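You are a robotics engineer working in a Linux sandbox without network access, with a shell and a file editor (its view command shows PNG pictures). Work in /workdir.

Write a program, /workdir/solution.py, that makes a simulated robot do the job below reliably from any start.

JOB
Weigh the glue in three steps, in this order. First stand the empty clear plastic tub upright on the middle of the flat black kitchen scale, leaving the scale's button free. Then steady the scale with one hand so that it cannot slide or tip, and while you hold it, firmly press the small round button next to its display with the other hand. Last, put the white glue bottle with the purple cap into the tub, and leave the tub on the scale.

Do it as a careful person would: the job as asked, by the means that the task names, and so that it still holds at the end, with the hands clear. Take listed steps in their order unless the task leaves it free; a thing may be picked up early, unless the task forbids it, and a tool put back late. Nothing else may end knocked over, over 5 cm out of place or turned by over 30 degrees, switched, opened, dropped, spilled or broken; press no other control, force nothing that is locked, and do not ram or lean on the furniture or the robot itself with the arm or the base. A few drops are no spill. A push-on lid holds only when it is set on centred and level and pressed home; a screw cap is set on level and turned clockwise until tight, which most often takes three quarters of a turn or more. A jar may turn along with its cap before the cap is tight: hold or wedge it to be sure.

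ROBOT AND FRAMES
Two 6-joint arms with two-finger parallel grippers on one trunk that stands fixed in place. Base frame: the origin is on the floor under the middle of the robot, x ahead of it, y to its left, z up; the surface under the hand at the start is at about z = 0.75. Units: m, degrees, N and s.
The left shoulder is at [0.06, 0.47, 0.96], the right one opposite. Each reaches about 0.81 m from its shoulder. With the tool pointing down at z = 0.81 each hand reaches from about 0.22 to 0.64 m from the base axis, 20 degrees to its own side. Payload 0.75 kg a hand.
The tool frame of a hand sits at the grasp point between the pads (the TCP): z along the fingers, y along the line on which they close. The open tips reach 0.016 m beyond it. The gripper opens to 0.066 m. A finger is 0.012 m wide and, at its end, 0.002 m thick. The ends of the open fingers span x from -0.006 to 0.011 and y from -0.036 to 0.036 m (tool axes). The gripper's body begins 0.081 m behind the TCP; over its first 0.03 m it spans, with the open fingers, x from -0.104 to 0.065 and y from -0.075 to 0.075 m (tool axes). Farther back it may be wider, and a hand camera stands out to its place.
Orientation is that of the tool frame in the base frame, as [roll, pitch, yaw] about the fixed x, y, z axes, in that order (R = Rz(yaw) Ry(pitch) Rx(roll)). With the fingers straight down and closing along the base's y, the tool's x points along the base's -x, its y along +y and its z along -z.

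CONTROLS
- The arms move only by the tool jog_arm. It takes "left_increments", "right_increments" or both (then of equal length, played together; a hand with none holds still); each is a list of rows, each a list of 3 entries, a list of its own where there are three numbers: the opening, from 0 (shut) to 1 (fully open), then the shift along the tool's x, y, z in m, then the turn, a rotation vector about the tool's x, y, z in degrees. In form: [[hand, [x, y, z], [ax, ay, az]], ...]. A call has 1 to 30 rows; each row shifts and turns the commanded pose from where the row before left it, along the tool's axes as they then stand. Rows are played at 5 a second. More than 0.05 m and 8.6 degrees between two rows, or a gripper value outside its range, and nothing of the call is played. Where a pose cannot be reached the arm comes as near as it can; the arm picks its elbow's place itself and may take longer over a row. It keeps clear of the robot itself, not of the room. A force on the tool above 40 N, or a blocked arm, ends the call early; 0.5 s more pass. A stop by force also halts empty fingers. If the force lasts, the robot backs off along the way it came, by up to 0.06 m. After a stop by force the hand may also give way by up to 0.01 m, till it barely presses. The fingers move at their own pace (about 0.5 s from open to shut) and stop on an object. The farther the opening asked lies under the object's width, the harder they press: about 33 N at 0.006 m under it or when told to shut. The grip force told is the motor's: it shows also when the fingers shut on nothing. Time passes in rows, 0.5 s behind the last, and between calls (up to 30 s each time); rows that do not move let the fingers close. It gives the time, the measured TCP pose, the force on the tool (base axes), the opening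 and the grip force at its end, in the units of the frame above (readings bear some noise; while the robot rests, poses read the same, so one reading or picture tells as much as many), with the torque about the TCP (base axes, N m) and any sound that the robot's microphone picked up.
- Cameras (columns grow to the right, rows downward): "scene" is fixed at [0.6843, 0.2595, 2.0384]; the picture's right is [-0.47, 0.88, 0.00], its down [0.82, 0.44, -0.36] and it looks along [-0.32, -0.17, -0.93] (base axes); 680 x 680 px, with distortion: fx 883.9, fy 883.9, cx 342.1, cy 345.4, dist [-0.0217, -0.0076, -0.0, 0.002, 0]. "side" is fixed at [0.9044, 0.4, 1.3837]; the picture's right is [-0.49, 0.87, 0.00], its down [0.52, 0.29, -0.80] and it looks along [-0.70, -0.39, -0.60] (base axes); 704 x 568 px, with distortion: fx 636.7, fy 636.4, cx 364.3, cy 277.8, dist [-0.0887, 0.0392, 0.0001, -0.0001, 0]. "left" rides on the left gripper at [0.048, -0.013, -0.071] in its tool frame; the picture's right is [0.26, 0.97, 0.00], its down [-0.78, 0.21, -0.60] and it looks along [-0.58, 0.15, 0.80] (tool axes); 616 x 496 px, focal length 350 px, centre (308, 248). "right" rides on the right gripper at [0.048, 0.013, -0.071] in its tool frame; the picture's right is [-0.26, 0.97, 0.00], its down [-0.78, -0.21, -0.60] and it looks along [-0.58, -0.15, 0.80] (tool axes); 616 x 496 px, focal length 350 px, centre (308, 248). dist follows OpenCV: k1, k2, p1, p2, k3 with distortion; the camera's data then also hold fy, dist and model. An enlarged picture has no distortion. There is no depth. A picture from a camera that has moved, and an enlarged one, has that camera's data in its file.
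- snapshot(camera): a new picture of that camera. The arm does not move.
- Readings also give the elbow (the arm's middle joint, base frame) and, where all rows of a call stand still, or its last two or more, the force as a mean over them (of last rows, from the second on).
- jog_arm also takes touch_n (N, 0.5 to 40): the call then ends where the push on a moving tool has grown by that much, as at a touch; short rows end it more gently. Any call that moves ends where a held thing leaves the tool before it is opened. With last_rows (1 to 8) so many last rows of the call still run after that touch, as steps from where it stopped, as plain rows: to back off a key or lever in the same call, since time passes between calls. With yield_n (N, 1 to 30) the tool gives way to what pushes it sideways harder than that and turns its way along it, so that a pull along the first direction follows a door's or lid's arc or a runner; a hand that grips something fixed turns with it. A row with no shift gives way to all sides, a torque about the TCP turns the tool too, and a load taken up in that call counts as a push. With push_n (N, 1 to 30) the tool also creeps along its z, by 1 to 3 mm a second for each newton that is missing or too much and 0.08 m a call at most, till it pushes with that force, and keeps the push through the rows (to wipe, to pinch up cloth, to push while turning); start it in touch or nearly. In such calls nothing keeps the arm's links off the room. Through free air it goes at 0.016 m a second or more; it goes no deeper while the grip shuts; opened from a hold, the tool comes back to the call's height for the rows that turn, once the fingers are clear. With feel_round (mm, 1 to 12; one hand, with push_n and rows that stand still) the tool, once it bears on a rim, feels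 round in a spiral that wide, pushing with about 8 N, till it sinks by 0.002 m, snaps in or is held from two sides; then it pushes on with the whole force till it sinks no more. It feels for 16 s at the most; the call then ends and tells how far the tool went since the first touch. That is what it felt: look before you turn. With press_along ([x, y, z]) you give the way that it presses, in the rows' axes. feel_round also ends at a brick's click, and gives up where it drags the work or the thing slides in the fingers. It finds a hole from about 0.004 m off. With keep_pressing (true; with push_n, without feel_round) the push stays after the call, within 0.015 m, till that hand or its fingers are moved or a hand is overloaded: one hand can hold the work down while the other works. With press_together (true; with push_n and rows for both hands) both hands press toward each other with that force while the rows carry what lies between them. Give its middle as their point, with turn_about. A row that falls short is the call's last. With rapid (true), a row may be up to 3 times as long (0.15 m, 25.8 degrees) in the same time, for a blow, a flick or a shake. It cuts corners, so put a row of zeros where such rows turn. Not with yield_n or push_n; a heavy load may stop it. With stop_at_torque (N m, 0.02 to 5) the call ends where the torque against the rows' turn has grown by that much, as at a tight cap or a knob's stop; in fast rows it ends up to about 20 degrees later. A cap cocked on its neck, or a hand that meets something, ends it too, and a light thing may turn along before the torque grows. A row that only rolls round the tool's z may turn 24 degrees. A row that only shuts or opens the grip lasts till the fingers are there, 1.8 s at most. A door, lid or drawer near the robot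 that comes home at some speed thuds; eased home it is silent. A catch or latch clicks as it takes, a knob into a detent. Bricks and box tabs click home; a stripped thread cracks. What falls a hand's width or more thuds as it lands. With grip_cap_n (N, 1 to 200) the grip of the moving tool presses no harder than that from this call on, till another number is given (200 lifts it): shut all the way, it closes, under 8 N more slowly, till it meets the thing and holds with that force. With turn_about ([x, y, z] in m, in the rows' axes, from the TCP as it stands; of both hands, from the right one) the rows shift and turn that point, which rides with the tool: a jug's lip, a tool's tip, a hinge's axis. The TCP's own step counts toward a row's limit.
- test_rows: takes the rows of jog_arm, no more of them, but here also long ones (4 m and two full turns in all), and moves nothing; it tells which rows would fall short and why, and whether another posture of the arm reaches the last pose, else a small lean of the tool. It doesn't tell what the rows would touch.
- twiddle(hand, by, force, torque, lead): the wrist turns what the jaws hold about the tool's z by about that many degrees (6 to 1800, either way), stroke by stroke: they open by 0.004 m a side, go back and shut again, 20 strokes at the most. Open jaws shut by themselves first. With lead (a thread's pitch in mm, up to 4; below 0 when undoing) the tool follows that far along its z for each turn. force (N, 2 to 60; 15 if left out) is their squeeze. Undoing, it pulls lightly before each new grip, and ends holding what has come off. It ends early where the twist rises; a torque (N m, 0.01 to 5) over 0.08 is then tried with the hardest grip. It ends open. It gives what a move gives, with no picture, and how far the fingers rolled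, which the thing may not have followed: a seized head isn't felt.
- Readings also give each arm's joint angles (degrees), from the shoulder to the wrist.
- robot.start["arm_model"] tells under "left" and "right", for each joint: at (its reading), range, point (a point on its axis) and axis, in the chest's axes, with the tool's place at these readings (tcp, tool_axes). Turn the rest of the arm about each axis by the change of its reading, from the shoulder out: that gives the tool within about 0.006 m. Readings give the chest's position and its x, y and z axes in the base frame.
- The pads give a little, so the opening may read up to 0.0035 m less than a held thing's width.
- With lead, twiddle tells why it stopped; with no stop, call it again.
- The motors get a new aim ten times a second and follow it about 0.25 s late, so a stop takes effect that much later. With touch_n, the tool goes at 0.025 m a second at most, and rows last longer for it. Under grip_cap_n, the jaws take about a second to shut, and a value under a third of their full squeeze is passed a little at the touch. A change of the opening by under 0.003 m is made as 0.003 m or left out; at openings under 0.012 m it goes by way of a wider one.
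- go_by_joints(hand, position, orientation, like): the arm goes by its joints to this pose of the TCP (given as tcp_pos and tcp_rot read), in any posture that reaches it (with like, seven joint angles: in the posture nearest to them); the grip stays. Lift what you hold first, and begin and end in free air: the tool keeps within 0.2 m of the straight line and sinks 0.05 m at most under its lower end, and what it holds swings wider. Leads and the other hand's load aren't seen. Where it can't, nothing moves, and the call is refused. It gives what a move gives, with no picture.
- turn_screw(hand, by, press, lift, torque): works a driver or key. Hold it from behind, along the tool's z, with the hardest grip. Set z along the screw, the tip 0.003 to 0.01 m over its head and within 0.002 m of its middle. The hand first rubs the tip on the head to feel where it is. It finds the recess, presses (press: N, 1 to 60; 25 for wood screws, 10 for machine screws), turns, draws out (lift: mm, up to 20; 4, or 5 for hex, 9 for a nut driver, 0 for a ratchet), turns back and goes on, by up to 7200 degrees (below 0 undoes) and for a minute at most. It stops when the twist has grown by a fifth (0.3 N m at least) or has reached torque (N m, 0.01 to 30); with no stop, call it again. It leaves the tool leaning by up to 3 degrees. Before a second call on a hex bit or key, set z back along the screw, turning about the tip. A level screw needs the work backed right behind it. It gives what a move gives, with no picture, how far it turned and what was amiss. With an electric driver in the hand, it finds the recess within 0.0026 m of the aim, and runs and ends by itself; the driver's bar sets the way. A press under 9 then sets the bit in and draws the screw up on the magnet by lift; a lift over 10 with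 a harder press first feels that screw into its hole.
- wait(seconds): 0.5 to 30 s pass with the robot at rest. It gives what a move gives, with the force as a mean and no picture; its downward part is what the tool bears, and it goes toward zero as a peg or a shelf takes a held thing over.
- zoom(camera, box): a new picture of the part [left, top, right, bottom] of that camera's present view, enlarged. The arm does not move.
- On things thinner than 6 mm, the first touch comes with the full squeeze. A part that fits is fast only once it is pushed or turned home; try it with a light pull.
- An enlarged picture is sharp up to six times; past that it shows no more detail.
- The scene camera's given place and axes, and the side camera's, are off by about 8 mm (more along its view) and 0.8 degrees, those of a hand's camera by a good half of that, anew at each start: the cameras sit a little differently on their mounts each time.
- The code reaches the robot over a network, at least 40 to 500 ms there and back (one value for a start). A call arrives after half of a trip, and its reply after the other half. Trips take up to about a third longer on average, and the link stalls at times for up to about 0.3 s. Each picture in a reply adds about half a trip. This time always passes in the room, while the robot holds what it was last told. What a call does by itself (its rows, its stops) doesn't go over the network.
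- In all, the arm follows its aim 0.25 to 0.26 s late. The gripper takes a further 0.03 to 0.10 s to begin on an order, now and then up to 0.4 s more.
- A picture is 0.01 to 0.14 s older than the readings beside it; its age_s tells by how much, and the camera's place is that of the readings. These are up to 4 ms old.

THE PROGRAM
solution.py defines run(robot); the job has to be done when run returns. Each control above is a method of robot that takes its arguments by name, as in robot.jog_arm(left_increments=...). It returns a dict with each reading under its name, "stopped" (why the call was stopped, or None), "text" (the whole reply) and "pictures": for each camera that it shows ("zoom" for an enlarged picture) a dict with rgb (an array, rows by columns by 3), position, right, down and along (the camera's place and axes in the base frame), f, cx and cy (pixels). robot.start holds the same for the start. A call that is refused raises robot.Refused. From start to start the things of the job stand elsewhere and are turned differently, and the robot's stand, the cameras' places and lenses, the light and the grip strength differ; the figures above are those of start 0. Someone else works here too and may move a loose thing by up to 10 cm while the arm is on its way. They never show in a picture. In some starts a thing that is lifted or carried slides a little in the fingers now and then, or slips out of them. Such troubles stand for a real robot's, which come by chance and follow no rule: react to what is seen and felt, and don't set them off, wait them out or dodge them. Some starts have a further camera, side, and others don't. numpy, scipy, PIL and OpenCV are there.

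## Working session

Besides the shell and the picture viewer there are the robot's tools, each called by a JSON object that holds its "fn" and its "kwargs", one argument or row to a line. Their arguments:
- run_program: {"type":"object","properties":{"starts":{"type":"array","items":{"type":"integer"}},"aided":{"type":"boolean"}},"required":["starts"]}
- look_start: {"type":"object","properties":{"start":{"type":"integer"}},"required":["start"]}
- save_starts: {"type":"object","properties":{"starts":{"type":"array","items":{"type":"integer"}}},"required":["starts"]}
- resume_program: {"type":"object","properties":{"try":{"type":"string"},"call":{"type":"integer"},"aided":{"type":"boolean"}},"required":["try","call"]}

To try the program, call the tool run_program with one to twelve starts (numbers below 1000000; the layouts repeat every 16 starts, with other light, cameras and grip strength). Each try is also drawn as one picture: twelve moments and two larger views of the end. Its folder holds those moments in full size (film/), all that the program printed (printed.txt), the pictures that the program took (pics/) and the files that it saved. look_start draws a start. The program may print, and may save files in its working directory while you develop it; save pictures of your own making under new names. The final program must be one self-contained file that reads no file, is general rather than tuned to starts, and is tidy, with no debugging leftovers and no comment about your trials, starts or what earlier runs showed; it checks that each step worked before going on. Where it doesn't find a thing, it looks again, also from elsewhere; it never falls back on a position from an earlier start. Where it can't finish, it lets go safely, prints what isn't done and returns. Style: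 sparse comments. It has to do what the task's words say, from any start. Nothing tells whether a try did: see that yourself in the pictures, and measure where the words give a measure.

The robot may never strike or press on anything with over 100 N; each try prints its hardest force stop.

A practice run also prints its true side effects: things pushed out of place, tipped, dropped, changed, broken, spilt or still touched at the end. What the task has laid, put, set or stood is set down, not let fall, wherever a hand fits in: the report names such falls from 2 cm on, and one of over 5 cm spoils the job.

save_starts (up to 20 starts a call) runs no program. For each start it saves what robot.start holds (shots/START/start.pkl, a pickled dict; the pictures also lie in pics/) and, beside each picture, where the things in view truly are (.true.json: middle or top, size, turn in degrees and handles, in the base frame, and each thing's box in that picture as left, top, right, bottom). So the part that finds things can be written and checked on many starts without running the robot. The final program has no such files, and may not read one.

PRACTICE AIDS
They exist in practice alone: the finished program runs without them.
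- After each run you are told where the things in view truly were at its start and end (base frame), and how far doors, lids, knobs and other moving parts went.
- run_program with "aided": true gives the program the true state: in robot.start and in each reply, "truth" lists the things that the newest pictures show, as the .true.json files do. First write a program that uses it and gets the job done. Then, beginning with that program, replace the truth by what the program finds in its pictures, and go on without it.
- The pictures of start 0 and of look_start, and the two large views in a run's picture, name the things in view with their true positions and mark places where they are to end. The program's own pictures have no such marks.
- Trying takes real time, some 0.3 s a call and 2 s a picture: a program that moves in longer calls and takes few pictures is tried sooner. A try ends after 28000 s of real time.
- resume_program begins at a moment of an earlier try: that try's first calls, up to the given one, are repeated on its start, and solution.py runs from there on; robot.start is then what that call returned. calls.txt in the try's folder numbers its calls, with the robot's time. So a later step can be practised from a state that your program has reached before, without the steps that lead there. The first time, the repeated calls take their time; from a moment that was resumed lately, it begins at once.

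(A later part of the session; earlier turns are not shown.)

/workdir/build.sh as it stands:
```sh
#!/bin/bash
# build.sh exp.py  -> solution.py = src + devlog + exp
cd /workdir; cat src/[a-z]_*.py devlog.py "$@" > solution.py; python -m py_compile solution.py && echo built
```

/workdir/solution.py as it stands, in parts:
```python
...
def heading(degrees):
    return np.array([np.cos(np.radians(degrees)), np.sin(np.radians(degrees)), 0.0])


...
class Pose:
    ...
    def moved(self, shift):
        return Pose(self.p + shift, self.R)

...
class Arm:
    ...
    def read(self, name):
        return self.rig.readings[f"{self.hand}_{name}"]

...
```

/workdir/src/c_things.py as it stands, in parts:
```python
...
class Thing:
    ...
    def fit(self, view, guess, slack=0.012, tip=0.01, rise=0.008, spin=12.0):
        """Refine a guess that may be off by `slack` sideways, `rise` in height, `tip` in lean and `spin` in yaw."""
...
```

```bash
cd /workdir && cat src/g_plan.py src/h_bench.py
```

```text
# ---------------------------------------------------------------- choosing poses

BENCH_TOP = Block([0.2, -1.0, 0.7], [1.0, 1.0, TABLE - 0.005])
BENCH_BACK = Block([0.62, -1.0, 0.7], [1.0, 1.0, TABLE + 0.08])
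FURNITURE = [PLATFORM, BENCH_TOP, BENCH_BACK]
AWKWARD = 60.0
DICE = np.random.default_rng(0)


def cheapest(options):
    return min(options, key=lambda option: option[0])


def effort(hand, poses, opening, obstacles, room=0.03):
    """How awkward these tool poses are, by the arm's strain and its nearness to obstacles."""
    total = 0.0
    for pose in poses:
        elbow, wrist, strain = posture(hand, pose)
        if strain > 1:
            total += 100 * strain
            continue
        nearest = min(gap(pose.at(hand_skin(round(opening, 2))), FURNITURE + obstacles),
                      gap(np.linspace(wrist, elbow, 8), obstacles) - 0.04)
        total += 2 * strain ** 2 + 6 * strain ** 8 + (max(room - nearest, 0) / 0.008) ** 3
    return total


def unseen(hand, tool, opening, points, blocks=()):
    """The share of the points that the hand's camera would miss from this pose."""
    camera = tool @ nominal_mount(hand)
    x, y, z = camera.inv().at(points).T
    missed = (abs(x) > 0.82 * z) | (abs(y) > 0.66 * z)
    rays = points + unit(camera.p - points) * np.linspace(0.01, 1, 24)[:, None, None] * z[:, None]
    for block in [*blocks, *(finger.placed(tool) for finger in finger_blocks(opening))]:
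        missed |= (block.gaps(rays) < 0).any(0)
    return missed.mean()


def vantage(hand, points, obstacles, whim, screens=(), side=0):
    """A tool pose from which the hand's camera has a good view of the points. A whim adds chance to the costs."""
    target, options = points.mean(0), []
    outward = azimuth(target - SHOULDER[hand])
    for swing, slope, distance in itertools.product(range(-60, 61, 20), (38, 50, 62, 74), (0.3, 0.35, 0.4)):
        axes = hand_axes(outward + swing - 12 * SIDE[hand], 68 - slope)
        eye = target + distance * (np.sin(np.radians(slope)) * UP - np.cos(np.radians(slope)) * heading(outward + swing))
        tool = Pose(eye - axes @ nominal_mount(hand).p, axes)
        cost = effort(hand, [tool], FULL, obstacles, 0.05) + 15 * unseen(hand, tool, FULL, points, screens)
        cost += ((swing - side) / 40) ** 2 + ((slope - 50) / 25) ** 2 + 8 * distance + (max(0.96 - tool.p[2], 0) / 0.04) ** 2
        options.append((cost + whim * DICE.random(), tool))
    return cheapest(options)[1]


def backed(tool, distance):
    return tool.moved(-distance * tool.R[:, 2])


def detour(arm, goal, obstacles):
    """The easiest way to the goal: straight, or over the things on the table."""
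    def raised(tool, height, pull):
        rise = max(height - tool.p[2], 0)
        inward = heading(azimuth(SHOULDER[arm.hand] - tool.p))
        return tool.moved(rise * UP + pull * inward * min(np.linalg.norm(SHOULDER[arm.hand] - tool.p) / 0.5, 1) ** 4)

    def cost(way):
        poses = arm.route(way, 0.03)
        return effort(arm.hand, poses, arm.opening, obstacles, 0.04) + 0.3 * len(poses)

    levels = list(itertools.product((0.9, 0.97, 1.04), (0.0, 0.05, 0.1)))
    ways = [[goal]] + [[raised(arm.pose, *level), raised(goal, *level), goal] for level in levels]
    return min(ways, key=cost)


def tub_grips():
    """Pinches on the middle of each wall, tipped a little so that the tub hangs level."""
    for (inward, distance), along, forward in itertools.product(
            [(0, 0.09), (90, 0.06), (180, 0.09), (270, 0.06)], (1, -1), range(-30, 31, 10)):
        axes = turn(np.cross(heading(inward), UP) * 7) @ hand_axes(inward - 90 * along, forward)
        yield Pose(UP * 0.056 - distance * heading(inward), axes), (forward / 25) ** 2 + 25 * (distance - 0.06)


def bottle_grips():
    for facing, forward in itertools.product(range(0, 360, 15), (-60, -45, -30, 15, 30, 45, 60, 70)):
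        yield Pose(UP * 0.139, hand_axes(facing, forward)), min(((forward - 25) / 20) ** 2, 6)


def tip_on(point, axes):
    """The tool pose that puts the lowest part of the shut fingertips on this point."""
    lowest = TIP + [np.clip(-0.02 * axes[2, 0], -0.004, 0.004), 0, 0]
    return Pose(point - axes @ lowest, axes)


def bearing(hand, tool):
    """The way to command a soft arm so that it pushes straight down and does not skid outward."""
    return unit(0.35 * heading(azimuth(SHOULDER[hand] - tool.p)) - UP)


def press_poses(scale, obstacles, whim):
    """The holding hand and its pose, then the pressing hand and its pose."""
    def ranked(hand, spot):
        options = []
        for facing, forward, leftward in itertools.product(range(0, 360, 20), range(-30, 31, 10), range(-30, 31, 10)):
            lean = np.hypot(forward, leftward)
            tool = tip_on(scale.at(spot), hand_axes(facing, forward, leftward))
            if lean < 37 and posture(hand, tool)[2] < 1 and unseen(hand, backed(tool, 0.03), 0, scale.at(DISPLAY)) < 0.3:
                cost = effort(hand, [tool, backed(tool, 0.06)], 0, obstacles, 0.02)
                cost += effort(hand, [tool.moved(0.02 * bearing(hand, tool))], 0, [], 0.008) + (lean / 30) ** 2
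                options.append((cost + whim * DICE.random(), tool))
        return sorted(options, key=lambda option: option[0])[:50]

    holder, presser = ("left", "right") if scale.at(HOLD)[1] > scale.at(BUTTON)[1] else ("right", "left")
    best, presses = (AWKWARD, None, None), ranked(presser, BUTTON)
    for hold_cost, hold in ranked(holder, HOLD):
        blocks = hand_blocks(holder, hold, 0)
        for press_cost, press in presses:
            if hold_cost + press_cost < best[0]:
                cost = hold_cost + press_cost + (max(0.05 - gap(press.at(hand_skin(0)), blocks), 0) / 0.015) ** 3
                best = cheapest([best, (cost, hold, press)])
    note('press plan', best[0])  # DEV
    if best[1] is None:
        raise Trouble("there is no room for both hands at the scale")
    return holder, best[1], presser, best[2]


# ---------------------------------------------------------------- keeping track of the things

SURE = 0.6
WORK_AREA, WORK_SPAN = np.array([0.42, 0.0, TABLE]), np.array([0.24, 0.56])


def upright(pose):
    return standing(*pose.p, pose.yaw)


class Bench:
    def __init__(self, rig):
        self.rig, self.places = rig, {}

    def obstacles(self, arm, but=None):
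        things = [block for thing, pose in self.places.items() if thing is not but for block in thing.blocks(pose)]
        return things + self.rig.other(arm).blocks()

    def masked(self, view, thing):
        """The view without the things that may stand on this one."""
        view = copy.copy(view)
        for cover in THINGS[THINGS.index(thing) + 1:]:
            if cover in self.places:
                view.hide(self.places[cover].at(cover.points), 3)
        return view

    def find(self, view, thing, guess, span, **freedom):
        view = self.masked(view, thing)
        sighting = thing.match(view, guess, **freedom)
        if sighting.found < 0.8:
            near = np.r_[guess.at(thing.middle)[:2], thing.foot(guess)[2]]
            sighting = best_of([sighting, thing.search(view, near, span, **freedom)])
        report(self, thing, sighting, view, guess, freedom)  # DEV
        return sighting

    def look(self, camera, thing, guess, span=0.03, **freedom):
        return self.find(self.rig.view(camera, thing.bounds(guess, span)), thing, guess, span, **freedom)

    def support(self, thing, point):
        """The height of what a thing would stand on at this point."""
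        for base, top in ((TUB, TUB_FLOOR), (SCALE, SCALE_TOP)):
            place = self.places.get(base)
            if THINGS.index(base) < THINGS.index(thing) and place:
                if base.blocks(place)[0].gaps(np.r_[point[:2], place.at(base.middle)[2]]) < 0:
                    return place.p[2] + top
        return TABLE

    def scan(self, camera, things):
        """Search a camera's whole picture, and check each thing in an enlarged one; returns the things not found."""
        view, missing = self.rig.view(camera), list(things)
        for thing in reversed(things):
            sighting = thing.fit(view, self.places[thing]) if thing in self.places else best_of([])
            if sighting.merit < 0.75:
                sighting = best_of([sighting, thing.search(view, WORK_AREA, WORK_SPAN, rise=0.02)])
            if sighting.merit > 0.35:
                sighting = self.look(camera, thing, sighting.pose, rise=0.02)
            if sighting.merit > SURE:
                self.places[thing] = sighting.pose
                missing.remove(thing)
        for thing in (thing for thing in things if thing not in missing):
            place = self.places[thing]
            foot, ray = thing.foot(place), place.at(thing.middle) - view.pose.p
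            self.places[thing] = place.moved(ray * (self.support(thing, foot) - foot[2]) / ray[2])
        return missing

    def first_sight(self, arm):
        """The arm's reading and the scale in its tool frame, while the camera's aim may still be well off."""
        place = self.places[SCALE]
        view = self.masked(self.rig.view(arm.hand, SCALE.bounds(place, 0.05)), SCALE)
        eye, best, seen = view.pose, best_of([]), None
        for tilt in [0 * UP] + [5 * heading(angle) for angle in range(0, 360, 60)]:
            if best.found < 0.85:
                view.pose, view.play = eye.turned(tilt, view.pivot), 4.0
                sighting = SCALE.search(view, place.p, 0.06)
                report(self, SCALE, sighting, view, place, {})  # DEV
                if sighting.merit > best.merit:
                    best, seen = sighting, arm.mount @ view.pose.inv() @ sighting.pose
        if best.merit < SURE:
            raise Trouble(f"the {arm.hand} hand does not see the scale")
        return arm.hand, eye @ arm.mount.inv(), seen

    def locate(self, arm, thing, guess, spot, leeway, **freedom):
        """A thing's pose as this hand sees it; the given spot on it has to be within the leeway of the guess."""
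        sighting = self.look(arm.hand, thing, guess, leeway + 0.005, **freedom)
        pose = sighting.pose
        if thing is not SCALE and abs((guess.inv() @ pose).yaw) > 90:
            pose = pose @ standing(0, 0, 0, 180)
        if sighting.found < 0.55 or sighting.seen < 0.1 or np.linalg.norm(pose.at(spot) - guess.at(spot)) > leeway:
            raise Trouble(f"the {thing.name} is not where it was")
        return pose

    def see_load(self, view, arm, thing):
        """Find how the load hangs now: it may have slid, or swung between the pads."""
        best = thing.match(view, arm.pose @ arm.held, tip=4, spin=4)
        for angle in sorted(range(-90, 91, 10), key=abs)[1:]:
            if best.merit < 0.72:
                swung = arm.pose @ Pose(R=turn([0, angle, 0])) @ arm.held
                best = best_of([best, thing.fit(view, swung, tip=4, spin=4)])
        report(self, thing, best, view, arm.pose @ arm.held, dict(tip=4, spin=4))  # DEV
        if best.merit > SURE:
            self.places[thing], arm.held = best.pose, arm.pose.inv() @ best.pose

    def watch(self, arm, thing, base):
        """See from the other hand where the base stands, and how the load hangs over it."""
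        for span in (0.03, 0.13):
            points = np.vstack([base.bounds(self.places[base], span), thing.bounds(self.places[thing], 0.03)])
            view = self.rig.view(self.rig.other(arm).hand, points)
            sighting = self.find(view, base, upright(self.places[base]), span)
            if sighting.merit > SURE:
                level = rotvec(upright(sighting.pose).R @ sighting.pose.R.T)
                self.places[base] = sighting.pose.turned(level, view.pivot)
                view.pose, view.play = view.pose.turned(level, view.pivot), 0.01
                return self.see_load(view, arm, thing)
        raise Trouble(f"the {base.name} is not where it was")
```

```bash
cd /workdir && cat src/i_job.py; cat tr.py
```

```text
# ---------------------------------------------------------------- the job

class Load:
    """How a thing is taken, and where it is to stand in its base's frame."""

    def __init__(self, thing, base, grips, opening, seats, clearance, keys):
        self.thing, self.base, self.grips, self.opening = thing, base, list(grips), opening
        self.seats, self.clearance, self.keys = seats, clearance, keys


TUB_LOAD = Load(TUB, SCALE, tub_grips(), 0.8, [standing(*PAN, yaw) for yaw in (0, 180)], 0.035,
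                np.vstack([DISPLAY, SCALE_RIM[::4]]))
BOTTLE_LOAD = Load(BOTTLE, TUB, bottle_grips(), 1.0, [standing(0, 0, TUB_FLOOR, yaw) for yaw in range(0, 360, 15)], 0.092,
                   TUB.points[::9])


class Job:
    def __init__(self, robot):
        self.rig = Rig(robot)
        self.bench = Bench(self.rig)
        self.arms, self.places = self.rig.arms, self.bench.places
        self.oriented = self.tared = False
        self.placed, self.whim = set(), 0.0

    def travel(self, arm, goal, within=0.03):
        arm.go(*detour(arm, goal, self.bench.obstacles(arm)), within=within)

    def view_from_hand(self, arm, points, screens=(), side=0):
        self.travel(arm, vantage(arm.hand, points, self.bench.obstacles(arm) + list(screens), self.whim, screens, side))

    def withdraw(self):
        """Bring both arms to rest; whatever is still held is set down first."""
        for arm in sorted(self.arms.values(), key=lambda a: -a.pose.p[2]):
            for _ in range(3):
                try:
                    if arm.holds:
                        self.set_down(arm, 0.8)
                    if arm.pose.p[2] < 0.93:
                        arm.go(backed(arm.pose, 0.05), step=0.02)
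                    if np.linalg.norm(arm.pose.p - arm.rest.p) > 0.05:
                        self.travel(arm, arm.rest)
                    arm.set_grip(1.0)
                    break
                except Trouble as trouble:
                    print(f"While withdrawing: {trouble}.")

    # ---- finding things

    def check_cameras(self):
        first = {hand: (self.rig.robot.start["pictures"][hand], arm.opening) for hand, arm in self.arms.items()}
        self.withdraw()
        for hand, arm in self.arms.items():
            arm.mount = calibrate_mount(hand, [first[hand], (self.rig.picture(hand), arm.opening)])

    def survey(self):
        """Find all three things, with the fixed cameras or else from the hands."""
        missing = THINGS
        for camera in self.rig.fixed:
            missing = missing and self.bench.scan(camera, missing)
        for hand, y in (("right", -0.25), ("left", 0.25), ("right", 0.0), ("left", 0.0), ("right", -0.45), ("left", 0.45)):
            if missing:
                self.view_from_hand(self.arms[hand], rounded(0.25, 0.25, 0.1, TABLE + 0.05, (0.4, y), 2))
                missing = self.bench.scan(hand, missing)
                self.withdraw()
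        if missing:
            raise Trouble(f"the {missing[0].name} is not to be seen")

    def get_bearings(self):
        """Bring all cameras and both arms into one frame, by what each makes of the scale."""
        def fixed_sightings():
            sightings = {camera: self.bench.look(camera, SCALE, self.places[SCALE], 0.05, rise=0.02) for camera in self.rig.fixed}
            return {camera: sighting.pose for camera, sighting in sightings.items() if sighting.merit > SURE}

        before, looks = fixed_sightings(), []
        for side in (-30, 30):
            for arm in self.arms.values():
                self.view_from_hand(arm, self.places[SCALE].at(SCALE_RIM[::4]), side=side)
            looks += [self.bench.first_sight(arm) for arm in self.arms.values()]
        self.withdraw()
        after = fixed_sightings()
        if any(camera not in after or np.linalg.norm(after[camera].p - pose.p) > 0.01 for camera, pose in before.items()):
            raise Trouble("the scale was moved")
        self.places[SCALE], offsets = joint_offsets(looks, self.places[SCALE].yaw)
        for hand, arm in self.arms.items():
            arm.offsets = offsets[hand]
        for camera, pose in after.items():
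            self.rig.fixed[camera] = self.places[SCALE] @ upright(pose).inv()
        self.oriented = True

    # ---- picking and placing

    def best_seat(self, arm, load, grip, obstacles):
        """The cost and pose of the easiest seat for a load that is gripped like this."""
        def cost(goal):
            return effort(arm.hand, [goal, goal.moved(UP * load.clearance)], load.opening * FULL, obstacles)

        return cheapest((cost(self.places[load.base] @ seat @ grip), seat) for seat in load.seats)

    def plan(self, load):
        """The easiest hand, grip and seat for a load."""
        place, picks = self.places[load.thing], []
        obstacles = {arm: self.bench.obstacles(arm, but=load.thing) for arm in self.arms.values()}
        for arm, (grip, cost) in itertools.product(self.arms.values(), load.grips):
            tool = place @ grip
            if tool.R[2, 2] < -0.45:
                cost += effort(arm.hand, [tool, backed(tool, 0.1)], load.opening * FULL, obstacles[arm])
                picks.append((cost + self.whim * DICE.random(), arm, grip))
        best = (AWKWARD, None, None, None)
        for cost, arm, grip in sorted(picks, key=lambda pick: pick[0])[:40]:
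            if cost < best[0]:
                seat_cost, seat = self.best_seat(arm, load, grip, obstacles[arm])
                best = cheapest([best, (cost + seat_cost, arm, grip, seat)])
        if best[1] is None:
            raise Trouble(f"the {load.thing.name} is out of reach")
        note('plan', best[0], best[1].hand, best[2].p, hand_angles((place @ best[2]).R), hand_angles((self.places[load.base] @ best[3] @ best[2]).R))  # DEV
        return best[1:]

    def pick(self, arm, load, grip):
        thing, place = load.thing, self.places[load.thing]
        arm.set_grip(load.opening)
        self.travel(arm, backed(place @ grip, 0.1), 0.015)
        place = self.bench.locate(arm, thing, place, grip.p, 0.03, tip=2)
        arm.go(backed(place @ grip, 0.045), step=0.02, within=0.005)
        place = self.bench.locate(arm, thing, place, grip.p, 0.012)
        arm.go(place @ grip, step=0.012, limit=0.014)
        place = self.bench.locate(arm, thing, place, grip.p, 0.012, slack=0.004)
        if np.linalg.norm((place @ grip).p - arm.pose.p) > 0.003:
            arm.go(place @ grip, step=0.01, within=0.003, limit=0.014)
        self.places[thing], arm.held = place, arm.pose.inv() @ place
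        self.placed.discard(thing)
        arm.set_grip(0.0)
        if not arm.holds:
            raise Trouble(f"the fingers missed the {thing.name}")

    def carry(self, arm, thing, *goals, within=0.006):
        arm.go(*(goal @ arm.held.inv() for goal in goals), step=0.025, within=within, pivot=arm.held.p)
        self.places[thing] = arm.pose @ arm.held
        if not arm.holds:
            raise Trouble(f"the {thing.name} slipped out")

    def lift(self, arm, thing, level):
        place = arm.pose @ arm.held
        if thing.foot(place)[2] < level - 0.008:
            self.carry(arm, thing, place.moved(UP * (level - thing.foot(place)[2])), within=0.008)

    def carry_over(self, arm, thing, goal, level):
        """Lift the load's foot to this level and bring it over the goal, along the free middle of the bench."""
        self.lift(arm, thing, level)
        way = [goal.moved(UP * (level - thing.foot(goal)[2]))]
        poses = glide(arm.hand, arm.pose, way[0] @ arm.held.inv(), 0.01, 2, arm.held.p)
        if len(poses) > 10:
            half = poses[len(poses) // 2] @ arm.held
            way.insert(0, half.moved([np.clip(half.p[0], 0.32, 0.37) - half.p[0], 0, level - thing.foot(half)[2]]))
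        self.carry(arm, thing, *way, within=0.008)

    def deliver(self, arm, load, seat):
        """Bring the load just over its seat, as the other hand's camera sees it."""
        thing, base = load.thing, load.base
        level = (self.places[base] @ seat).p[2] + load.clearance
        if self.places[thing].lean > 20:
            self.lift(arm, thing, level)
            self.bench.see_load(self.rig.view(arm.hand), arm, thing)
        miss = np.ones(3)
        for _ in range(7):
            if np.linalg.norm(miss[:2]) < 0.018:
                self.carry(arm, thing, (self.places[base] @ seat).moved(0.012 * UP), within=0.004)
            else:
                cost, seat = self.best_seat(arm, load, arm.held.inv(), self.bench.obstacles(arm, but=thing))
                if cost > AWKWARD:
                    raise Trouble(f"the {base.name} is out of reach")
                self.carry_over(arm, thing, self.places[base] @ seat, level)
            self.bench.watch(arm, thing, base)
            miss = self.places[thing].p - (self.places[base] @ seat).p
            note('over seat', miss, self.places[thing].lean)  # DEV
            if np.linalg.norm(miss[:2]) < 0.006 and miss[2] < 0.02 and self.places[thing].lean < 5:
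                return
        raise Trouble(f"the {thing.name} will not hang over its place")

    def set_down(self, arm, opening):
        arm.land()
        place = arm.pose @ arm.held
        if not arm.holds:
            raise Trouble("the load slipped out")
        arm.set_grip(opening)
        arm.go(backed(arm.pose, 0.06), step=0.02)
        return place

    def transfer(self, load):
        thing, base = load.thing, load.base
        arm, grip, seat = self.plan(load)
        goals = [(self.places[base] @ seat).moved(UP * height) for height in (0, load.clearance)]
        screens = [block for goal in goals for block in hand_blocks(arm.hand, goal @ grip, 0.01) + thing.blocks(goal)]
        self.view_from_hand(self.rig.other(arm), np.vstack([self.places[base].at(load.keys), goals[1].at(thing.points[::24] * 1.3)]), screens)
        self.pick(arm, load, grip)
        origin = self.places[thing]
        try:
            self.deliver(arm, load, seat)
        except Trouble:
            if arm.holds:
                self.carry_over(arm, thing, origin, goals[1].p[2])
                self.carry(arm, thing, origin.moved(0.012 * UP))
            raise
        self.places[thing] = self.set_down(arm, load.opening)
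        note('set down, height', self.places[thing].p[2] - (self.places[base] @ seat).p[2])  # DEV
        self.placed.add(thing)

    # ---- the button

    def bear_on(self, arm, spot, axes, force, **options):
        scale = self.places[SCALE]
        arm.set_grip(0.0)
        self.travel(arm, backed(tip_on(scale.at(spot), axes), 0.06), 0.008)
        scale = self.bench.locate(arm, SCALE, scale, spot, 0.025)
        arm.go(tip_on(scale.at(spot + 0.022 * UP), axes), step=0.015, within=0.003)
        scale = self.bench.locate(arm, SCALE, scale, spot, 0.012)
        arm.go(tip_on(scale.at(spot + 0.011 * UP), axes), step=0.008, within=0.002)
        arm.go(tip_on(scale.at(spot + 0.004 * UP), axes), step=0.004)
        arm.push(bearing(arm.hand, arm.pose), force, 12, **options)
        miss = arm.pose.p - tip_on(scale.at(spot), axes).p
        note('bear', arm.hand, miss)  # DEV
        if abs(miss[2]) > 0.008 or np.linalg.norm(miss) > 0.015:
            raise Trouble(f"the {arm.hand} hand does not bear on the scale")

    def tare(self):
        obstacles = [block for thing in (TUB, BOTTLE) for block in thing.blocks(self.places[thing])]
        holder, hold, presser, press = press_poses(self.places[SCALE], obstacles, self.whim)
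        holder, presser = self.arms[holder], self.arms[presser]
        try:
            self.bear_on(holder, HOLD, hold.R, 12, keep_pressing=True)
            self.bear_on(presser, BUTTON, press.R, 14)
            if "click" not in self.rig.readings["text"]:
                raise Trouble("the button did not click")
            if holder.read("contact_force")[2] < 4:
                raise Trouble("the scale was not held")
            note('holder', np.array(holder.read("contact_force")))  # DEV
            self.tared = True
        finally:
            for arm in (presser, holder):
                if arm.pose.p[2] < TABLE + 0.08:
                    clear = arm.pose.moved(-0.025 * bearing(arm.hand, arm.pose))
                    arm.go(clear, backed(clear, 0.05), step=0.02)

    # ---- the order of things

    def tub_stands(self):
        tub = self.places[SCALE].inv() @ self.places[TUB]
        note('tub on scale', tub.p, tub.yaw)  # DEV
        centred = np.linalg.norm((tub.p - PAN)[:2]) < (0.025 if self.tared else 0.012)
        return TUB in self.placed and centred and abs(wrap(tub.yaw, 180)) < 15

    def bottle_stands(self):
        bottle = self.places[TUB].inv() @ self.places[BOTTLE]
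        note('bottle in tub', bottle.p, bottle.lean)  # DEV
        return BOTTLE in self.placed and (abs(bottle.p[:2]) < [0.07, 0.04]).all() and bottle.lean < 10

    def steps_left(self):
        steps = [("the tub is not on the middle of the scale", lambda: self.transfer(TUB_LOAD)),
                 ("the button has not been pressed", self.tare),
                 ("the glue bottle has not been stood in the tub", lambda: self.transfer(BOTTLE_LOAD))]
        if not self.oriented:
            return [("the scale has not been found", self.get_bearings), *steps]
        if not self.tub_stands():
            self.tared = False
            return steps
        if not self.tared:
            return steps[1:]
        return [] if self.bottle_stands() else steps[2:]

    def work(self):
        """Look, take the first step that is left, and look again; returns what is not done."""
        self.check_cameras()
        left = self.steps_left()
        for spare in range(12, -1, -1):
            try:
                self.survey()
                left = self.steps_left()
                if not left or not spare:
                    break
                left[0][1]()
                self.whim = 0.0
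            except Trouble as trouble:
                print(f"Looking again, as {trouble}.")
                note('TROUBLE', trouble)  # DEV
                self.whim += 1.5
            self.withdraw()
        return [lack for lack, _ in left]


def run(robot):
    robot = Spy(robot)  # DEV
    lacks = Job(robot).work()
    print(f"Not done: {'; '.join(lacks)}." if lacks else "Done.")
import sys,re
# tr.py run [from_call to_call] [-a]: compact trace
run=sys.argv[1]; args=[a for a in sys.argv[2:] if not a.startswith('-')]
lo,hi=(int(args[0]),int(args[1])) if args else (0,9999)
full='-a' in sys.argv; n=0
for l in open(f'runs/{run}/trace.txt'):
    m=re.match(r'  #(\d+)',l)
    if m: n=int(m.group(1))
    if not lo<=n<=hi or l.startswith('        miss') and '-m' not in sys.argv: continue
    if m and (' pic' in l or not full): continue
    if 'see scene' in l and '-s' not in sys.argv: continue
    l=l.rstrip().replace(', ',' ').replace('glue bottle','bot').replace(' truetilt ',' tt').replace('    see ',f' {n} ').replace('found ','f').replace('seen ','s').replace('the force on the tool changed by as much as was asked; the command','touch').replace('[0.','[.').replace(' 0.',' .').replace('-0.','-.')
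    print(l[:150])
```

```bash
cd /workdir && ./build.sh && ls runs | tail -5
```

```text
built
011_start5
011_start6
011_start7
011_start8
011_start9
```

{"fn": "run_program", "kwargs": {
  "starts": [5,9],
  "aided": true
}}

```text
start 5: the program crashed; ended at 49 s after 36 calls; force stops 0; side effects: none; picture: runs/012_start5/film.png
truly, at the start (base frame, m): scrap tub middle [0.313, 0.2, 0.785], turned 164.0 degrees; kitchen scale pan top [0.418, 0.0, 0.768], turned -90.0 degrees; kitchen scale middle [0.4, 0.0, 0.759], turned -90.0 degrees; kitchen scale tare button middle [0.314, -0.055, 0.769], slid to -0.0 (shut 0.0, open 0.002); glue bottle middle [0.331, -0.2, 0.837], turned -85.0 degrees; foam flower middle [0.759, -0.145, 0.791], turned 90.0 degrees; foam flower middle [0.756, -0.067, 0.791], turned 90.0 degrees; foam tulip middle [0.771, -0.095, 0.807], turned 90.0 degrees; foam offcut middle [0.628, 0.133, 0.789], turned 3.0 degrees; foam offcut middle [0.672, 0.129, 0.823], turned 94.0 degrees; foam flower middle [0.761, -0.223, 0.791], turned 90.0 degrees; foam offcut middle [0.681, 0.122, 0.806], turned 67.0 degrees; foam flower middle [0.785, -0.016, 0.791], turned 90.0 degrees
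truly, at the end (base frame, m): scrap tub middle [0.313, 0.2, 0.785], turned 164.0 degrees; kitchen scale pan top [0.418, 0.0, 0.768], turned -90.0 degrees; kitchen scale middle [0.4, 0.0, 0.759], turned -90.0 degrees; kitchen scale tare button middle [0.314, -0.055, 0.769], slid to -0.0 (shut 0.0, open 0.002); glue bottle middle [0.331, -0.2, 0.837], turned -85.0 degrees; foam offcut middle [0.628, 0.133, 0.789], turned 3.0 degrees; foam offcut middle [0.629, 0.251, 0.819], turned 96.0 degrees; foam offcut middle [0.654, 0.229, 0.81], turned 144.0 degrees; foam offcut middle [0.672, 0.129, 0.823], turned 94.0 degrees; foam offcut middle [0.681, 0.122, 0.806], turned 67.0 degrees; foam offcut middle [0.642, 0.317, 0.786], turned 65.0 degrees; foam bar middle [0.681, 0.328, 0.795], turned 29.0 degrees; foam scrap middle [0.689, 0.307, 0.793], turned 102.0 degrees; foam flower middle [0.759, -0.145, 0.791], turned 90.0 degrees; foam flower middle [0.761, -0.223, 0.791], turned 90.0 degrees; foam offcut middle [0.728, 0.257, 0.828], turned 121.0 degrees
truly, parts that move: kitchen scale tare button slides from 0 (shut) to 2 (open) mm: -0 at the start, -0 to -0 on the way, -0 at the end; wooden box lid turns from 0 (shut) to 100 (open) degrees: -0 at the start, -0 to -0 on the way, -0 at the end
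Traceback (most recent call last):
  File "solution.py", line 1286, in run
    lacks = Job(robot).work()
  File "solution.py", line 1274, in work
    left[0][1]()
    ~~~~~~~~~~^^
  File "solution.py", line 1252, in <lambda>
    steps = [("the tub is not on the middle of the scale", lambda: self.transfer(TUB_LOAD)),
                                                                   ~~~~~~~~~~~~~^^^^^^^^^^
  File "solution.py", line 1189, in transfer
    self.pick(arm, load, grip)
    ~~~~~~~~~^^^^^^^^^^^^^^^^^
  File "solution.py", line 1121, in pick
    place = self.bench.locate(arm, thing, place, grip.p, 0.012, slack=0.004)
  File "solution.py", line 963, in locate
    sighting = self.look(arm.hand, thing, guess, leeway + 0.005, **freedom)
  File "solution.py", line 916, in look
    return self.find(self.rig.view(camera, thing.bounds(guess, span)), thing, guess, span, **freedom)
           ~~~~~~~~~^^^^^^^^^^^^^^^^^^^^^^^^^^^^^^^^^^^^^^^^^^^^^^^^^^^^^^^^^^^^^^^^^^^^^^^^^^^^^^^^^
  File "solution.py", line 908, in find
    sighting = thing.match(view, guess, **freedom)
  File "solution.py", line 384, in match
    best = best_of([best, self.fit(view, guess.moved(0.012 * heading(angle)), 0.006, **freedom)])
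                          ~~~~~~~~^^^^^^^^^^^^^^^^^^^^^^^^^^^^^^^^^^^^^^^^^^^^^^^^^^^^^^^^^^^^^
TypeError: Thing.fit() got multiple values for argument 'slack'

start 9: the program crashed; ended at 55 s after 34 calls; force stops 0; side effects: none; picture: runs/012_start9/film.png
truly, at the start (base frame, m): scrap tub middle [0.324, 0.277, 0.785], turned -3.0 degrees; kitchen scale pan top [0.363, -0.043, 0.768], turned -111.0 degrees; kitchen scale middle [0.346, -0.037, 0.759], turned -111.0 degrees; kitchen scale tare button middle [0.246, -0.058, 0.769], slid to -0.0 (shut 0.0, open 0.002); glue bottle middle [0.42, -0.223, 0.837], turned 169.0 degrees; foam offcut middle [0.629, 0.251, 0.819], turned 96.0 degrees; foam offcut middle [0.628, 0.133, 0.789], turned 2.0 degrees; foam offcut middle [0.654, 0.228, 0.81], turned 144.0 degrees; foam offcut middle [0.672, 0.128, 0.823], turned 94.0 degrees; foam offcut middle [0.642, 0.317, 0.786], turned 65.0 degrees; foam offcut middle [0.681, 0.122, 0.806], turned 67.0 degrees; foam flower middle [0.759, -0.146, 0.791], turned 90.0 degrees; foam flower middle [0.756, -0.067, 0.791], turned 90.0 degrees; foam bar middle [0.681, 0.328, 0.795], turned 29.0 degrees; foam tulip middle [0.771, -0.095, 0.807], turned 90.0 degrees; foam offcut middle [0.728, 0.257, 0.828], turned 121.0 degrees
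truly, at the end (base frame, m): scrap tub middle [0.324, 0.277, 0.785], turned -3.0 degrees; kitchen scale pan top [0.363, -0.043, 0.768], turned -111.0 degrees; kitchen scale middle [0.346, -0.037, 0.759], turned -111.0 degrees; kitchen scale tare button middle [0.246, -0.058, 0.769], slid to -0.0 (shut 0.0, open 0.002); glue bottle middle [0.42, -0.223, 0.837], turned 169.0 degrees; foam offcut middle [0.629, 0.251, 0.819], turned 96.0 degrees; foam offcut middle [0.628, 0.133, 0.789], turned 2.0 degrees; foam offcut middle [0.654, 0.228, 0.81], turned 144.0 degrees; foam offcut middle [0.642, 0.317, 0.786], turned 65.0 degrees; foam offcut middle [0.672, 0.128, 0.823], turned 94.0 degrees; foam offcut middle [0.681, 0.122, 0.806], turned 67.0 degrees; foam bar middle [0.681, 0.328, 0.795], turned 29.0 degrees; foam scrap middle [0.69, 0.307, 0.793], turned 102.0 degrees; foam offcut middle [0.728, 0.257, 0.828], turned 121.0 degrees; foam offcut middle [0.73, 0.238, 0.806], turned 101.0 degrees; foam sheet offcut middle [0.624, 0.481, 0.766], turned 102.0 degrees
truly, parts that move: kitchen scale tare button slides from 0 (shut) to 2 (open) mm: -0 at the start, -0 to -0 on the way, -0 at the end; wooden box lid turns from 0 (shut) to 100 (open) degrees: -0 at the start, -0 to -0 on the way, -0 at the end
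Traceback (most recent call last):
  File "solution.py", line 1286, in run
    lacks = Job(robot).work()
  File "solution.py", line 1274, in work
    left[0][1]()
    ~~~~~~~~~~^^
  File "solution.py", line 1252, in <lambda>
    steps = [("the tub is not on the middle of the scale", lambda: self.transfer(TUB_LOAD)),
                                                                   ~~~~~~~~~~~~~^^^^^^^^^^
  File "solution.py", line 1189, in transfer
    self.pick(arm, load, grip)
    ~~~~~~~~~^^^^^^^^^^^^^^^^^
  File "solution.py", line 1121, in pick
    place = self.bench.locate(arm, thing, place, grip.p, 0.012, slack=0.004)
  File "solution.py", line 963, in locate
    sighting = self.look(arm.hand, thing, guess, leeway + 0.005, **freedom)
  File "solution.py", line 916, in look
    return self.find(self.rig.view(camera, thing.bounds(guess, span)), thing, guess, span, **freedom)
           ~~~~~~~~~^^^^^^^^^^^^^^^^^^^^^^^^^^^^^^^^^^^^^^^^^^^^^^^^^^^^^^^^^^^^^^^^^^^^^^^^^^^^^^^^^
  File "solution.py", line 908, in find
    sighting = thing.match(view, guess, **freedom)
  File "solution.py", line 384, in match
    best = best_of([best, self.fit(view, guess.moved(0.012 * heading(angle)), 0.006, **freedom)])
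                          ~~~~~~~~^^^^^^^^^^^^^^^^^^^^^^^^^^^^^^^^^^^^^^^^^^^^^^^^^^^^^^^^^^^^^
TypeError: Thing.fit() got multiple values for argument 'slack'
```

```bash
cd /workdir && python - <<'E'
import re
p='src/c_things.py'; s=open(p).read()
s=s.replace("self.fit(view, guess.moved(0.012 * heading(angle)), 0.006, **freedom)])","self.fit(view, guess.moved(0.012 * heading(angle)), **{**freedom, \"slack\": 0.006})])")
open(p,'w').write(s)
E
./build.sh; python tr.py 012_start9 -s; python -m pyflakes solution.py 2>&1 | head -3
```

```text
built
 6 scene bot [.415 -.213 .831] yaw 171 lean .0 f0.84 s1.00 err [-5 10 -6] yaw 2 tt0
 7 scene tub [.307 .283 .775] yaw -1 lean .0 f0.99 s1.00 err [-17 6 -10] yaw 2 tt0
 8 scene scale [.341 -.029 .741] yaw -109 lean .0 f0.87 s1.00 err [-5 8 -18] yaw 2 tt0
 9 scene scale [.341 -.029 .741] yaw -109 lean .0 f0.90 s1.00 err [-5 8 -18] yaw 2 tt0
 10 side scale [.339 -.042 .755] yaw -111 lean .0 f0.88 s1.00 err [-7 -5 -4] yaw 0 tt0
 13 left scale [.349 -.025 .743] yaw -112 lean 3.4 f0.91 s0.95 err [3 12 -16] yaw -1 tt0
 14 right scale [.349 -.011 .778] yaw -109 lean 3.1 f0.96 s0.93 err [3 26 19] yaw 2 tt0
 17 left scale [.366 -.031 .76] yaw -112 lean 3.6 f0.96 s0.99 err [20 6 1] yaw -1 tt0
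 18 right scale [.353 -.041 .751] yaw -110 lean 3.3 f0.94 s0.93 err [7 -4 -8] yaw 1 tt0
 21 scene scale [.341 -.029 .741] yaw -109 lean .0 f0.90 s1.00 err [-5 8 -18] yaw 2 tt0
 22 side scale [.34 -.042 .755] yaw -111 lean .0 f0.88 s1.00 err [-6 -5 -4] yaw -0 tt0
joint offsets 11.4317 [.3 -.0 -.8 1.1 1.3 -1.2 -3.5 1.2 .2 -2.3 -.1 .4 4.5 -1.3 -3.3]
 24 scene bot [.421 -.22 .848] yaw 170 lean .0 f0.84 s1.00 err [1 3 11] yaw 1 tt0
 25 scene tub [.321 .277 .792] yaw -2 lean .0 f0.99 s1.00 err [-3 0 7] yaw 1 tt0
 26 scene scale [.35 -.035 .759] yaw -110 lean .0 f0.88 s1.00 err [4 2 0] yaw 1 tt0
tub on scale [-.2873 -.1326 -.0] 107.9387
plan .4095 left [-.0 -.06 .056] [-2.7 9.9 7.0] [-110.6 9.9 7.0]
 30 left tub [.325 .278 .785] yaw -2 lean .6 f0.95 s0.57 err [1 1 0] yaw 1 tt0
 32 left tub [.324 .278 .786] yaw -2 lean .9 f0.90 s0.45 err [0 1 1] yaw 1 tt0
python3.13: No module named pyflakes
```

{"fn": "run_program", "kwargs": {
  "starts": [5],
  "aided": true
}}

```text
start 5: the program ran to its end; ended at 498 s after 317 calls; force stops 1, the hardest at 40 N; side effects: none; picture: runs/013_start5/film.png
truly, at the start (base frame, m): scrap tub middle [0.313, 0.2, 0.785], turned 164.0 degrees; kitchen scale pan top [0.418, 0.0, 0.768], turned -90.0 degrees; kitchen scale middle [0.4, 0.0, 0.759], turned -90.0 degrees; kitchen scale tare button middle [0.314, -0.055, 0.769], slid to -0.0 (shut 0.0, open 0.002); glue bottle middle [0.331, -0.2, 0.837], turned -85.0 degrees; foam flower middle [0.759, -0.145, 0.791], turned 90.0 degrees; foam flower middle [0.756, -0.067, 0.791], turned 90.0 degrees; foam tulip middle [0.771, -0.095, 0.807], turned 90.0 degrees; foam offcut middle [0.628, 0.133, 0.789], turned 3.0 degrees; foam offcut middle [0.672,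 0.129, 0.823], turned 94.0 degrees; foam flower middle [0.761, -0.223, 0.791], turned 90.0 degrees; foam offcut middle [0.681, 0.122, 0.806], turned 67.0 degrees; foam flower middle [0.785, -0.016, 0.791], turned 90.0 degrees
truly, at the end (base frame, m): scrap tub middle [0.47, 0.1, 0.801], turned 101.0 degrees; kitchen scale pan top [0.418, 0.0, 0.768], turned -90.0 degrees; kitchen scale middle [0.4, 0.0, 0.759], turned -90.0 degrees; kitchen scale tare button middle [0.314, -0.055, 0.769], slid to -0.0 (shut 0.0, open 0.002); glue bottle middle [0.33, -0.203, 0.837], turned -73.0 degrees; pencil middle [0.45, -0.84, 0.754], turned 96.0 degrees; wooden box lid middle [0.65, -0.526, 0.819], turned to -0.0 degrees (shut 0.0, open 100.0)
truly, parts that move: kitchen scale tare button slides from 0 (shut) to 2 (open) mm: -0 at the start, -0 to 2 on the way, -0 at the end; wooden box lid turns from 0 (shut) to 100 (open) degrees: -0 at the start, -0 to -0 on the way, -0 at the end
Looking again, as the right arm was stopped in row 5 (right hand): the force on the tool passed its limit at 40 N (the readings are from after the stop); the commanded pose is now the measured one.
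Looking again, as the tub is not to be seen.
Looking again, as the tub is not to be seen.
Looking again, as the tub is not to be seen.
Looking again, as the tub is not where it was.
Looking again, as the tub is not to be seen.
Looking again, as the tub is not to be seen.
Looking again, as the tub is not where it was.
Looking again, as the tub is not where it was.
Not done: the tub is not on the middle of the scale; the button has not been pressed; the glue bottle has not been stood in the tub.
```

```bash
cd /workdir && python tr.py 013_start5 26 125 -a
```

```text
tub on scale [-.2023 -.0882 -.0] -105.6743
plan .6055 left [.0 .06 .056] [-16.4 9.9 7.0] [-90.7 10.0 7.0]
  #27  r15 t 40.8 [.3362 -.1818 1.0399] F[-9.1 -8.7 -5.0] o0.0661
  #28  l2 t 42.0 [.3005 .6022 1.0718] F[-.1 -1.8 1.0] o0.0531
  #29  l13 t 45.5 [.2855 .1381 .8968] F[-5.4 12.0 -1.3] o0.0531
 30 left tub [.316 .198 .785] yaw 164 lean .5 f0.97 s0.57 err [3 -2 0] yaw -0 tt0
  #31  l3 t 46.9 [.2958 .1333 .8452] F[1.1 -4.4 6.2] o0.0531
  #32  l1 t 47.7 [.2949 .1346 .8432] F[6.5 -15.7 -4.1] o0.0531
  #33  l1 t 48.5 [.295 .132 .8514] F[3.0 -3.8 -6.8] o0.0531
 34 left tub [.316 .198 .785] yaw 164 lean .7 f0.91 s0.47 err [3 -2 0] yaw 0 tt0
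  #35  l4 t 50.1 [.3018 .1368 .8052] F[.0 -.1 4.9] o0.0531
 36 left tub [.309 .199 .786] yaw 164 lean 1.0 f0.76 s0.42 err [-4 -1 1] yaw -0 tt0
  #37  l1 t 51.3 [.2963 .134 .8075] F[8.1 -13.9 -5.8] o0.0531
  #38  l2 t 52.5 [.2961 .1338 .8089] F[5.3 -8.7 .2] o0.0032
  #39  l3 t 53.7 [.2966 .1361 .8589] F[-.4 2.4 -9.4] o0.0029
  #40  l14 t 57.1 [.3574 -.001 .8508] F[-11.4 20.5 -1.0] o0.0029
 41 right scale [.404 -.003 .758] yaw -90 lean .6 f0.92 s0.74 err [4 -3 -1] yaw -0 tt0
 41 right tub [.421 -.005 .83] yaw 90 lean 3.0 f0.75 s0.70 err [5 -2 0] yaw 0 tt3
over seat [-.0052 -.0011 .0275] 3.0174
  #42  l1 t 58.3 [.3591 -.0007 .8356] F[11.2 -17.7 -3.8] o0.0029
 43 right scale [.404 -.004 .761] yaw -90 lean .3 f0.91 s0.71 err [4 -4 2] yaw -0 tt0
 43 right tub [.423 -.004 .818] yaw 89 lean .8 f0.96 s0.75 err [3 -2 1] yaw 0 tt1
over seat [.0 -.0015 .0126] .843
  #44  l8 push_n=3 t 60.7 [.3598 -.0025 .8206] F[2.4 -4.6 9.5] o0.0029
  #45  l8 push_n=3 t 62.9 [.3575 -.0005 .82] F[-3.2 5.8 5.6] o0.0029
  #46  l2 t 64.3 [.3558 .0026 .8139] F[-.3 1.1 4.2] o0.0525
  #47  l3 t 65.5 [.3482 .013 .8678] F[10.1 -18.0 -3.6] o0.0525
set down height -.0024
  #48  r15 t 69.4 [.301 -.5991 1.0744] F[-8.1 4.6 -6.9] o0.0661
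  #49  l3 t 70.6 [.3416 .0229 .9168] F[-.5 3.3 -8.4] o0.0525
  #50  l16 t 74.9 [.2936 .6154 1.0736] F[-9.7 -5.3 -9.2] o0.0525
  #51  l2 t 76.1 [.2938 .6155 1.0739] F[-7.1 -4.9 -5.6] o0.0661
tub on scale [.0012 .0182 .0184] -179.9766
press plan 6.0499
  #56  l2 t 81.0 [.2942 .616 1.0748] F[-3.2 -2.9 -.1] o0.0
  #57  l14 t 84.8 [.3112 .1061 .8146] F[-7.8 9.1 4.7] o0.0
  #58  l1 t 85.6 [.31 .0968 .8173] F[.7 .6 -7.2] o0.0
 59 left scale [.404 .001 .758] yaw -90 lean .6 f0.93 s0.68 err [4 1 -1] yaw 0 tt0
  #60  l3 t 87.0 [.3064 .0663 .7927] F[-7.6 11.5 5.6] o0.0
 61 left scale [.404 .0 .758] yaw -90 lean .7 f0.91 s0.66 err [4 0 -1] yaw 0 tt0
  #62  l2 t 88.2 [.3068 .0652 .7828] F[.5 -1.5 5.8] o0.0
  #63  l2 t 89.2 [.3051 .0654 .7759] F[2.5 -3.2 4.9] o0.0
  #64  l12 push_n=12 t 92.2 [.3045 .0652 .7728] F[1.3 1.4 19.0] o0.0
bear left [.0006 -.0004 .001]
  #65  r2 t 93.6 [.3018 -.6012 1.0758] F[-1.7 .8 1.1] o0.0
  #66  r19 t 98.3 [.3092 -.0755 .8323] F[1.3 1.3 5.1] o0.0
  #67  r1 t 99.2 [.3099 -.0743 .831] F[9.0 13.0 -5.6] o0.0
  #68  r1 t 100.0 [.3099 -.0714 .8413] F[.7 -1.7 -7.9] o0.0
 69 right scale [.404 -.003 .759] yaw -90 lean .5 f0.93 s0.51 err [4 -3 0] yaw 0 tt0
  #70  r3 t 101.4 [.3218 -.0634 .8096] F[-6.6 -11.0 2.8] o0.0
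 71 right scale [.404 -.003 .759] yaw -90 lean .6 f0.92 s0.45 err [4 -3 0] yaw 0 tt0
  #72  r2 t 102.6 [.3215 -.0624 .7964] F[-1.9 -3.3 5.4] o0.0
  #73  r2 t 103.6 [.3222 -.0613 .7892] F[1.4 .7 7.1] o0.0
  #74  r12 push_n=14 t 106.8 [.322 -.0624 .7842] F[-.4 -4.6 19.7] o0.0
      | heard: click
bear right [-.0001 -.0003 -.0021]
holder [-1.4 2.4 16.8]
  #75  r5 t 108.3 [.3136 -.0695 .8412] F[7.8 13.0 -5.7] o0.0
  #76  l5 t 110.0 [.3139 .0925 .8272] F[8.3 -10.8 -7.5] o0.0
  #77  r3 t 111.2 [.3014 -.08 .8887] F[2.0 2.0 -7.7] o0.0
  #78  r17 t 115.5 [.3007 -.6004 1.0737] F[-8.2 6.5 -8.3] o0.0
  #79  r2 t 117.7 [.3006 -.6004 1.0736] F[4.1 -.5 3.1] o0.0661
  #80  l3 t 119.0 [.3173 .1234 .8679] F[10.9 -9.5 -5.7] o0.0
  #81  l13 t 122.4 [.2948 .6112 1.0789] F[-10.1 -5.1 -9.0] o0.0
  #82  l2 t 123.8 [.2944 .6137 1.08] F[-7.6 -4.2 -6.9] o0.0661
tub on scale [.0013 .0181 .0184] -179.982
bottle in tub [-.2007 .0885 -.019] .359
plan .6163 right [.0 .0 .139] [95.2 30.0 .0] [44.9 29.7 .2]
  #87  l13 t 129.8 [.2309 .1235 1.0972] F[-2.7 11.3 -6.6] o0.0661
  #88  r16 t 133.8 [.339 -.2554 .972] F[-10.9 -4.1 -2.2] o0.0661
 89 right bot [.333 -.202 .835] yaw 95 lean 1.0 f0.88 s0.69 err [2 -2 -2] yaw 0 tt0
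  #90  r3 t 135.2 [.3319 -.2203 .9242] F[1.3 -.6 6.7] o0.0661
 91 right bot [.333 -.203 .836] yaw 94 lean 1.0 f0.87 s0.69 err [2 -3 -1] yaw -1 tt0
  #92  r4 t 136.9 [.3316 -.2002 .8842] F[3.0 -1.2 7.1] o0.0661
 93 right bot [.333 -.204 .837] yaw 93 lean .9 f0.74 s0.71 err [2 -4 0] yaw -2 tt0
  #94  r1 t 138.2 [.3325 -.2006 .886] F[11.4 6.5 -4.1] o0.0661
  #95  r1 t 139.1 [.3332 -.201 .8898] F[10.5 8.2 -4.4] o0.0661
  #96  r2 t 140.3 [.3331 -.2013 .8899] F[6.7 6.1 -1.3] o0.0287
  #97  r5 t 141.9 [.3328 -.2038 .9999] F[2.3 .8 -12.4] o0.0099
  #98  r14 t 145.3 [.4217 -.0028 .9939] F[-12.0 -17.5 -8.1] o0.0093
 99 left tub [.417 -.003 .798] yaw 89 lean .2 f0.21 s0.85 err [-53 -103 -3] yaw -12 tt11
 100 left tub [.476 .09 .801] yaw 107 lean .1 f0.48 s0.89 err [6 -10 0] yaw 6 tt10
  #101  r15 t 149.8 [.3351 -.2008 1.0032] F[11.5 9.0 -2.9] o0.0087
  #102  r5 t 151.7 [.3405 -.1908 .9389] F[-1.6 -.2 -1.4] o0.009 STOP in row 5 (right hand): the force on the tool passed its limit at 40 N (the readin
TROUBLE the right arm was stopped in row 5 (right hand): the force on the tool passed its limit at 40 N (the readings are from after the stop); the co
  #103  l13 t 155.1 [.297 .6134 1.0711] F[-9.5 -4.7 -8.7] o0.0661
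  #104  r8 push_n=3 t 157.3 [.3408 -.191 .9388] F[-5.2 -3.8 5.0] o0.009
  #105  r2 t 159.4 [.3407 -.191 .9388] F[1.0 .6 -.1] o0.0531
  #106  r3 t 160.6 [.3377 -.2233 .9907] F[1.0 1.9 -9.1] o0.0531
  #107  r19 t 165.2 [.3017 -.6001 1.0771] F[-8.1 5.4 -5.9] o0.0531
  #108  r2 t 167.3 [.3021 -.6003 1.077] F[2.9 -.8 3.2] o0.0661
 114 side tub [.472 .099 .796] yaw 94 lean .0 f0.42 s1.00 err [2 -1 -5] yaw -7 tt10
  #115  r9 t 173.7 [.2679 -.3356 1.0133] F[.1 -1.8 6.4] o0.0661
  #117  r9 t 176.7 [.3043 -.5951 1.0758] F[-7.6 4.1 -7.3] o0.0661
  #118  l12 t 180.0 [.3391 .3496 1.0372] F[-10.2 4.8 -5.1] o0.0661
 120 left tub [.586 -.177 .785] yaw 90 lean .5 f0.37 s1.00 err [116 -277 -16] yaw -11 tt10
  #121  l12 t 184.1 [.2998 .6103 1.0736] F[-10.7 -4.9 -9.3] o0.0661
  #122  r12 t 187.4 [.3049 -.1286 1.0055] F[-8.0 -9.9 -2.8] o0.0661
 124 right tub [.394 -.025 .78] yaw 1 lean 1.4 f0.49 s1.00 err [-76 -125 -21] yaw 80 tt10
  #125  r12 t 191.5 [.303 -.5935 1.0709] F[-7.6 6.1 -6.9] o0.0661
```

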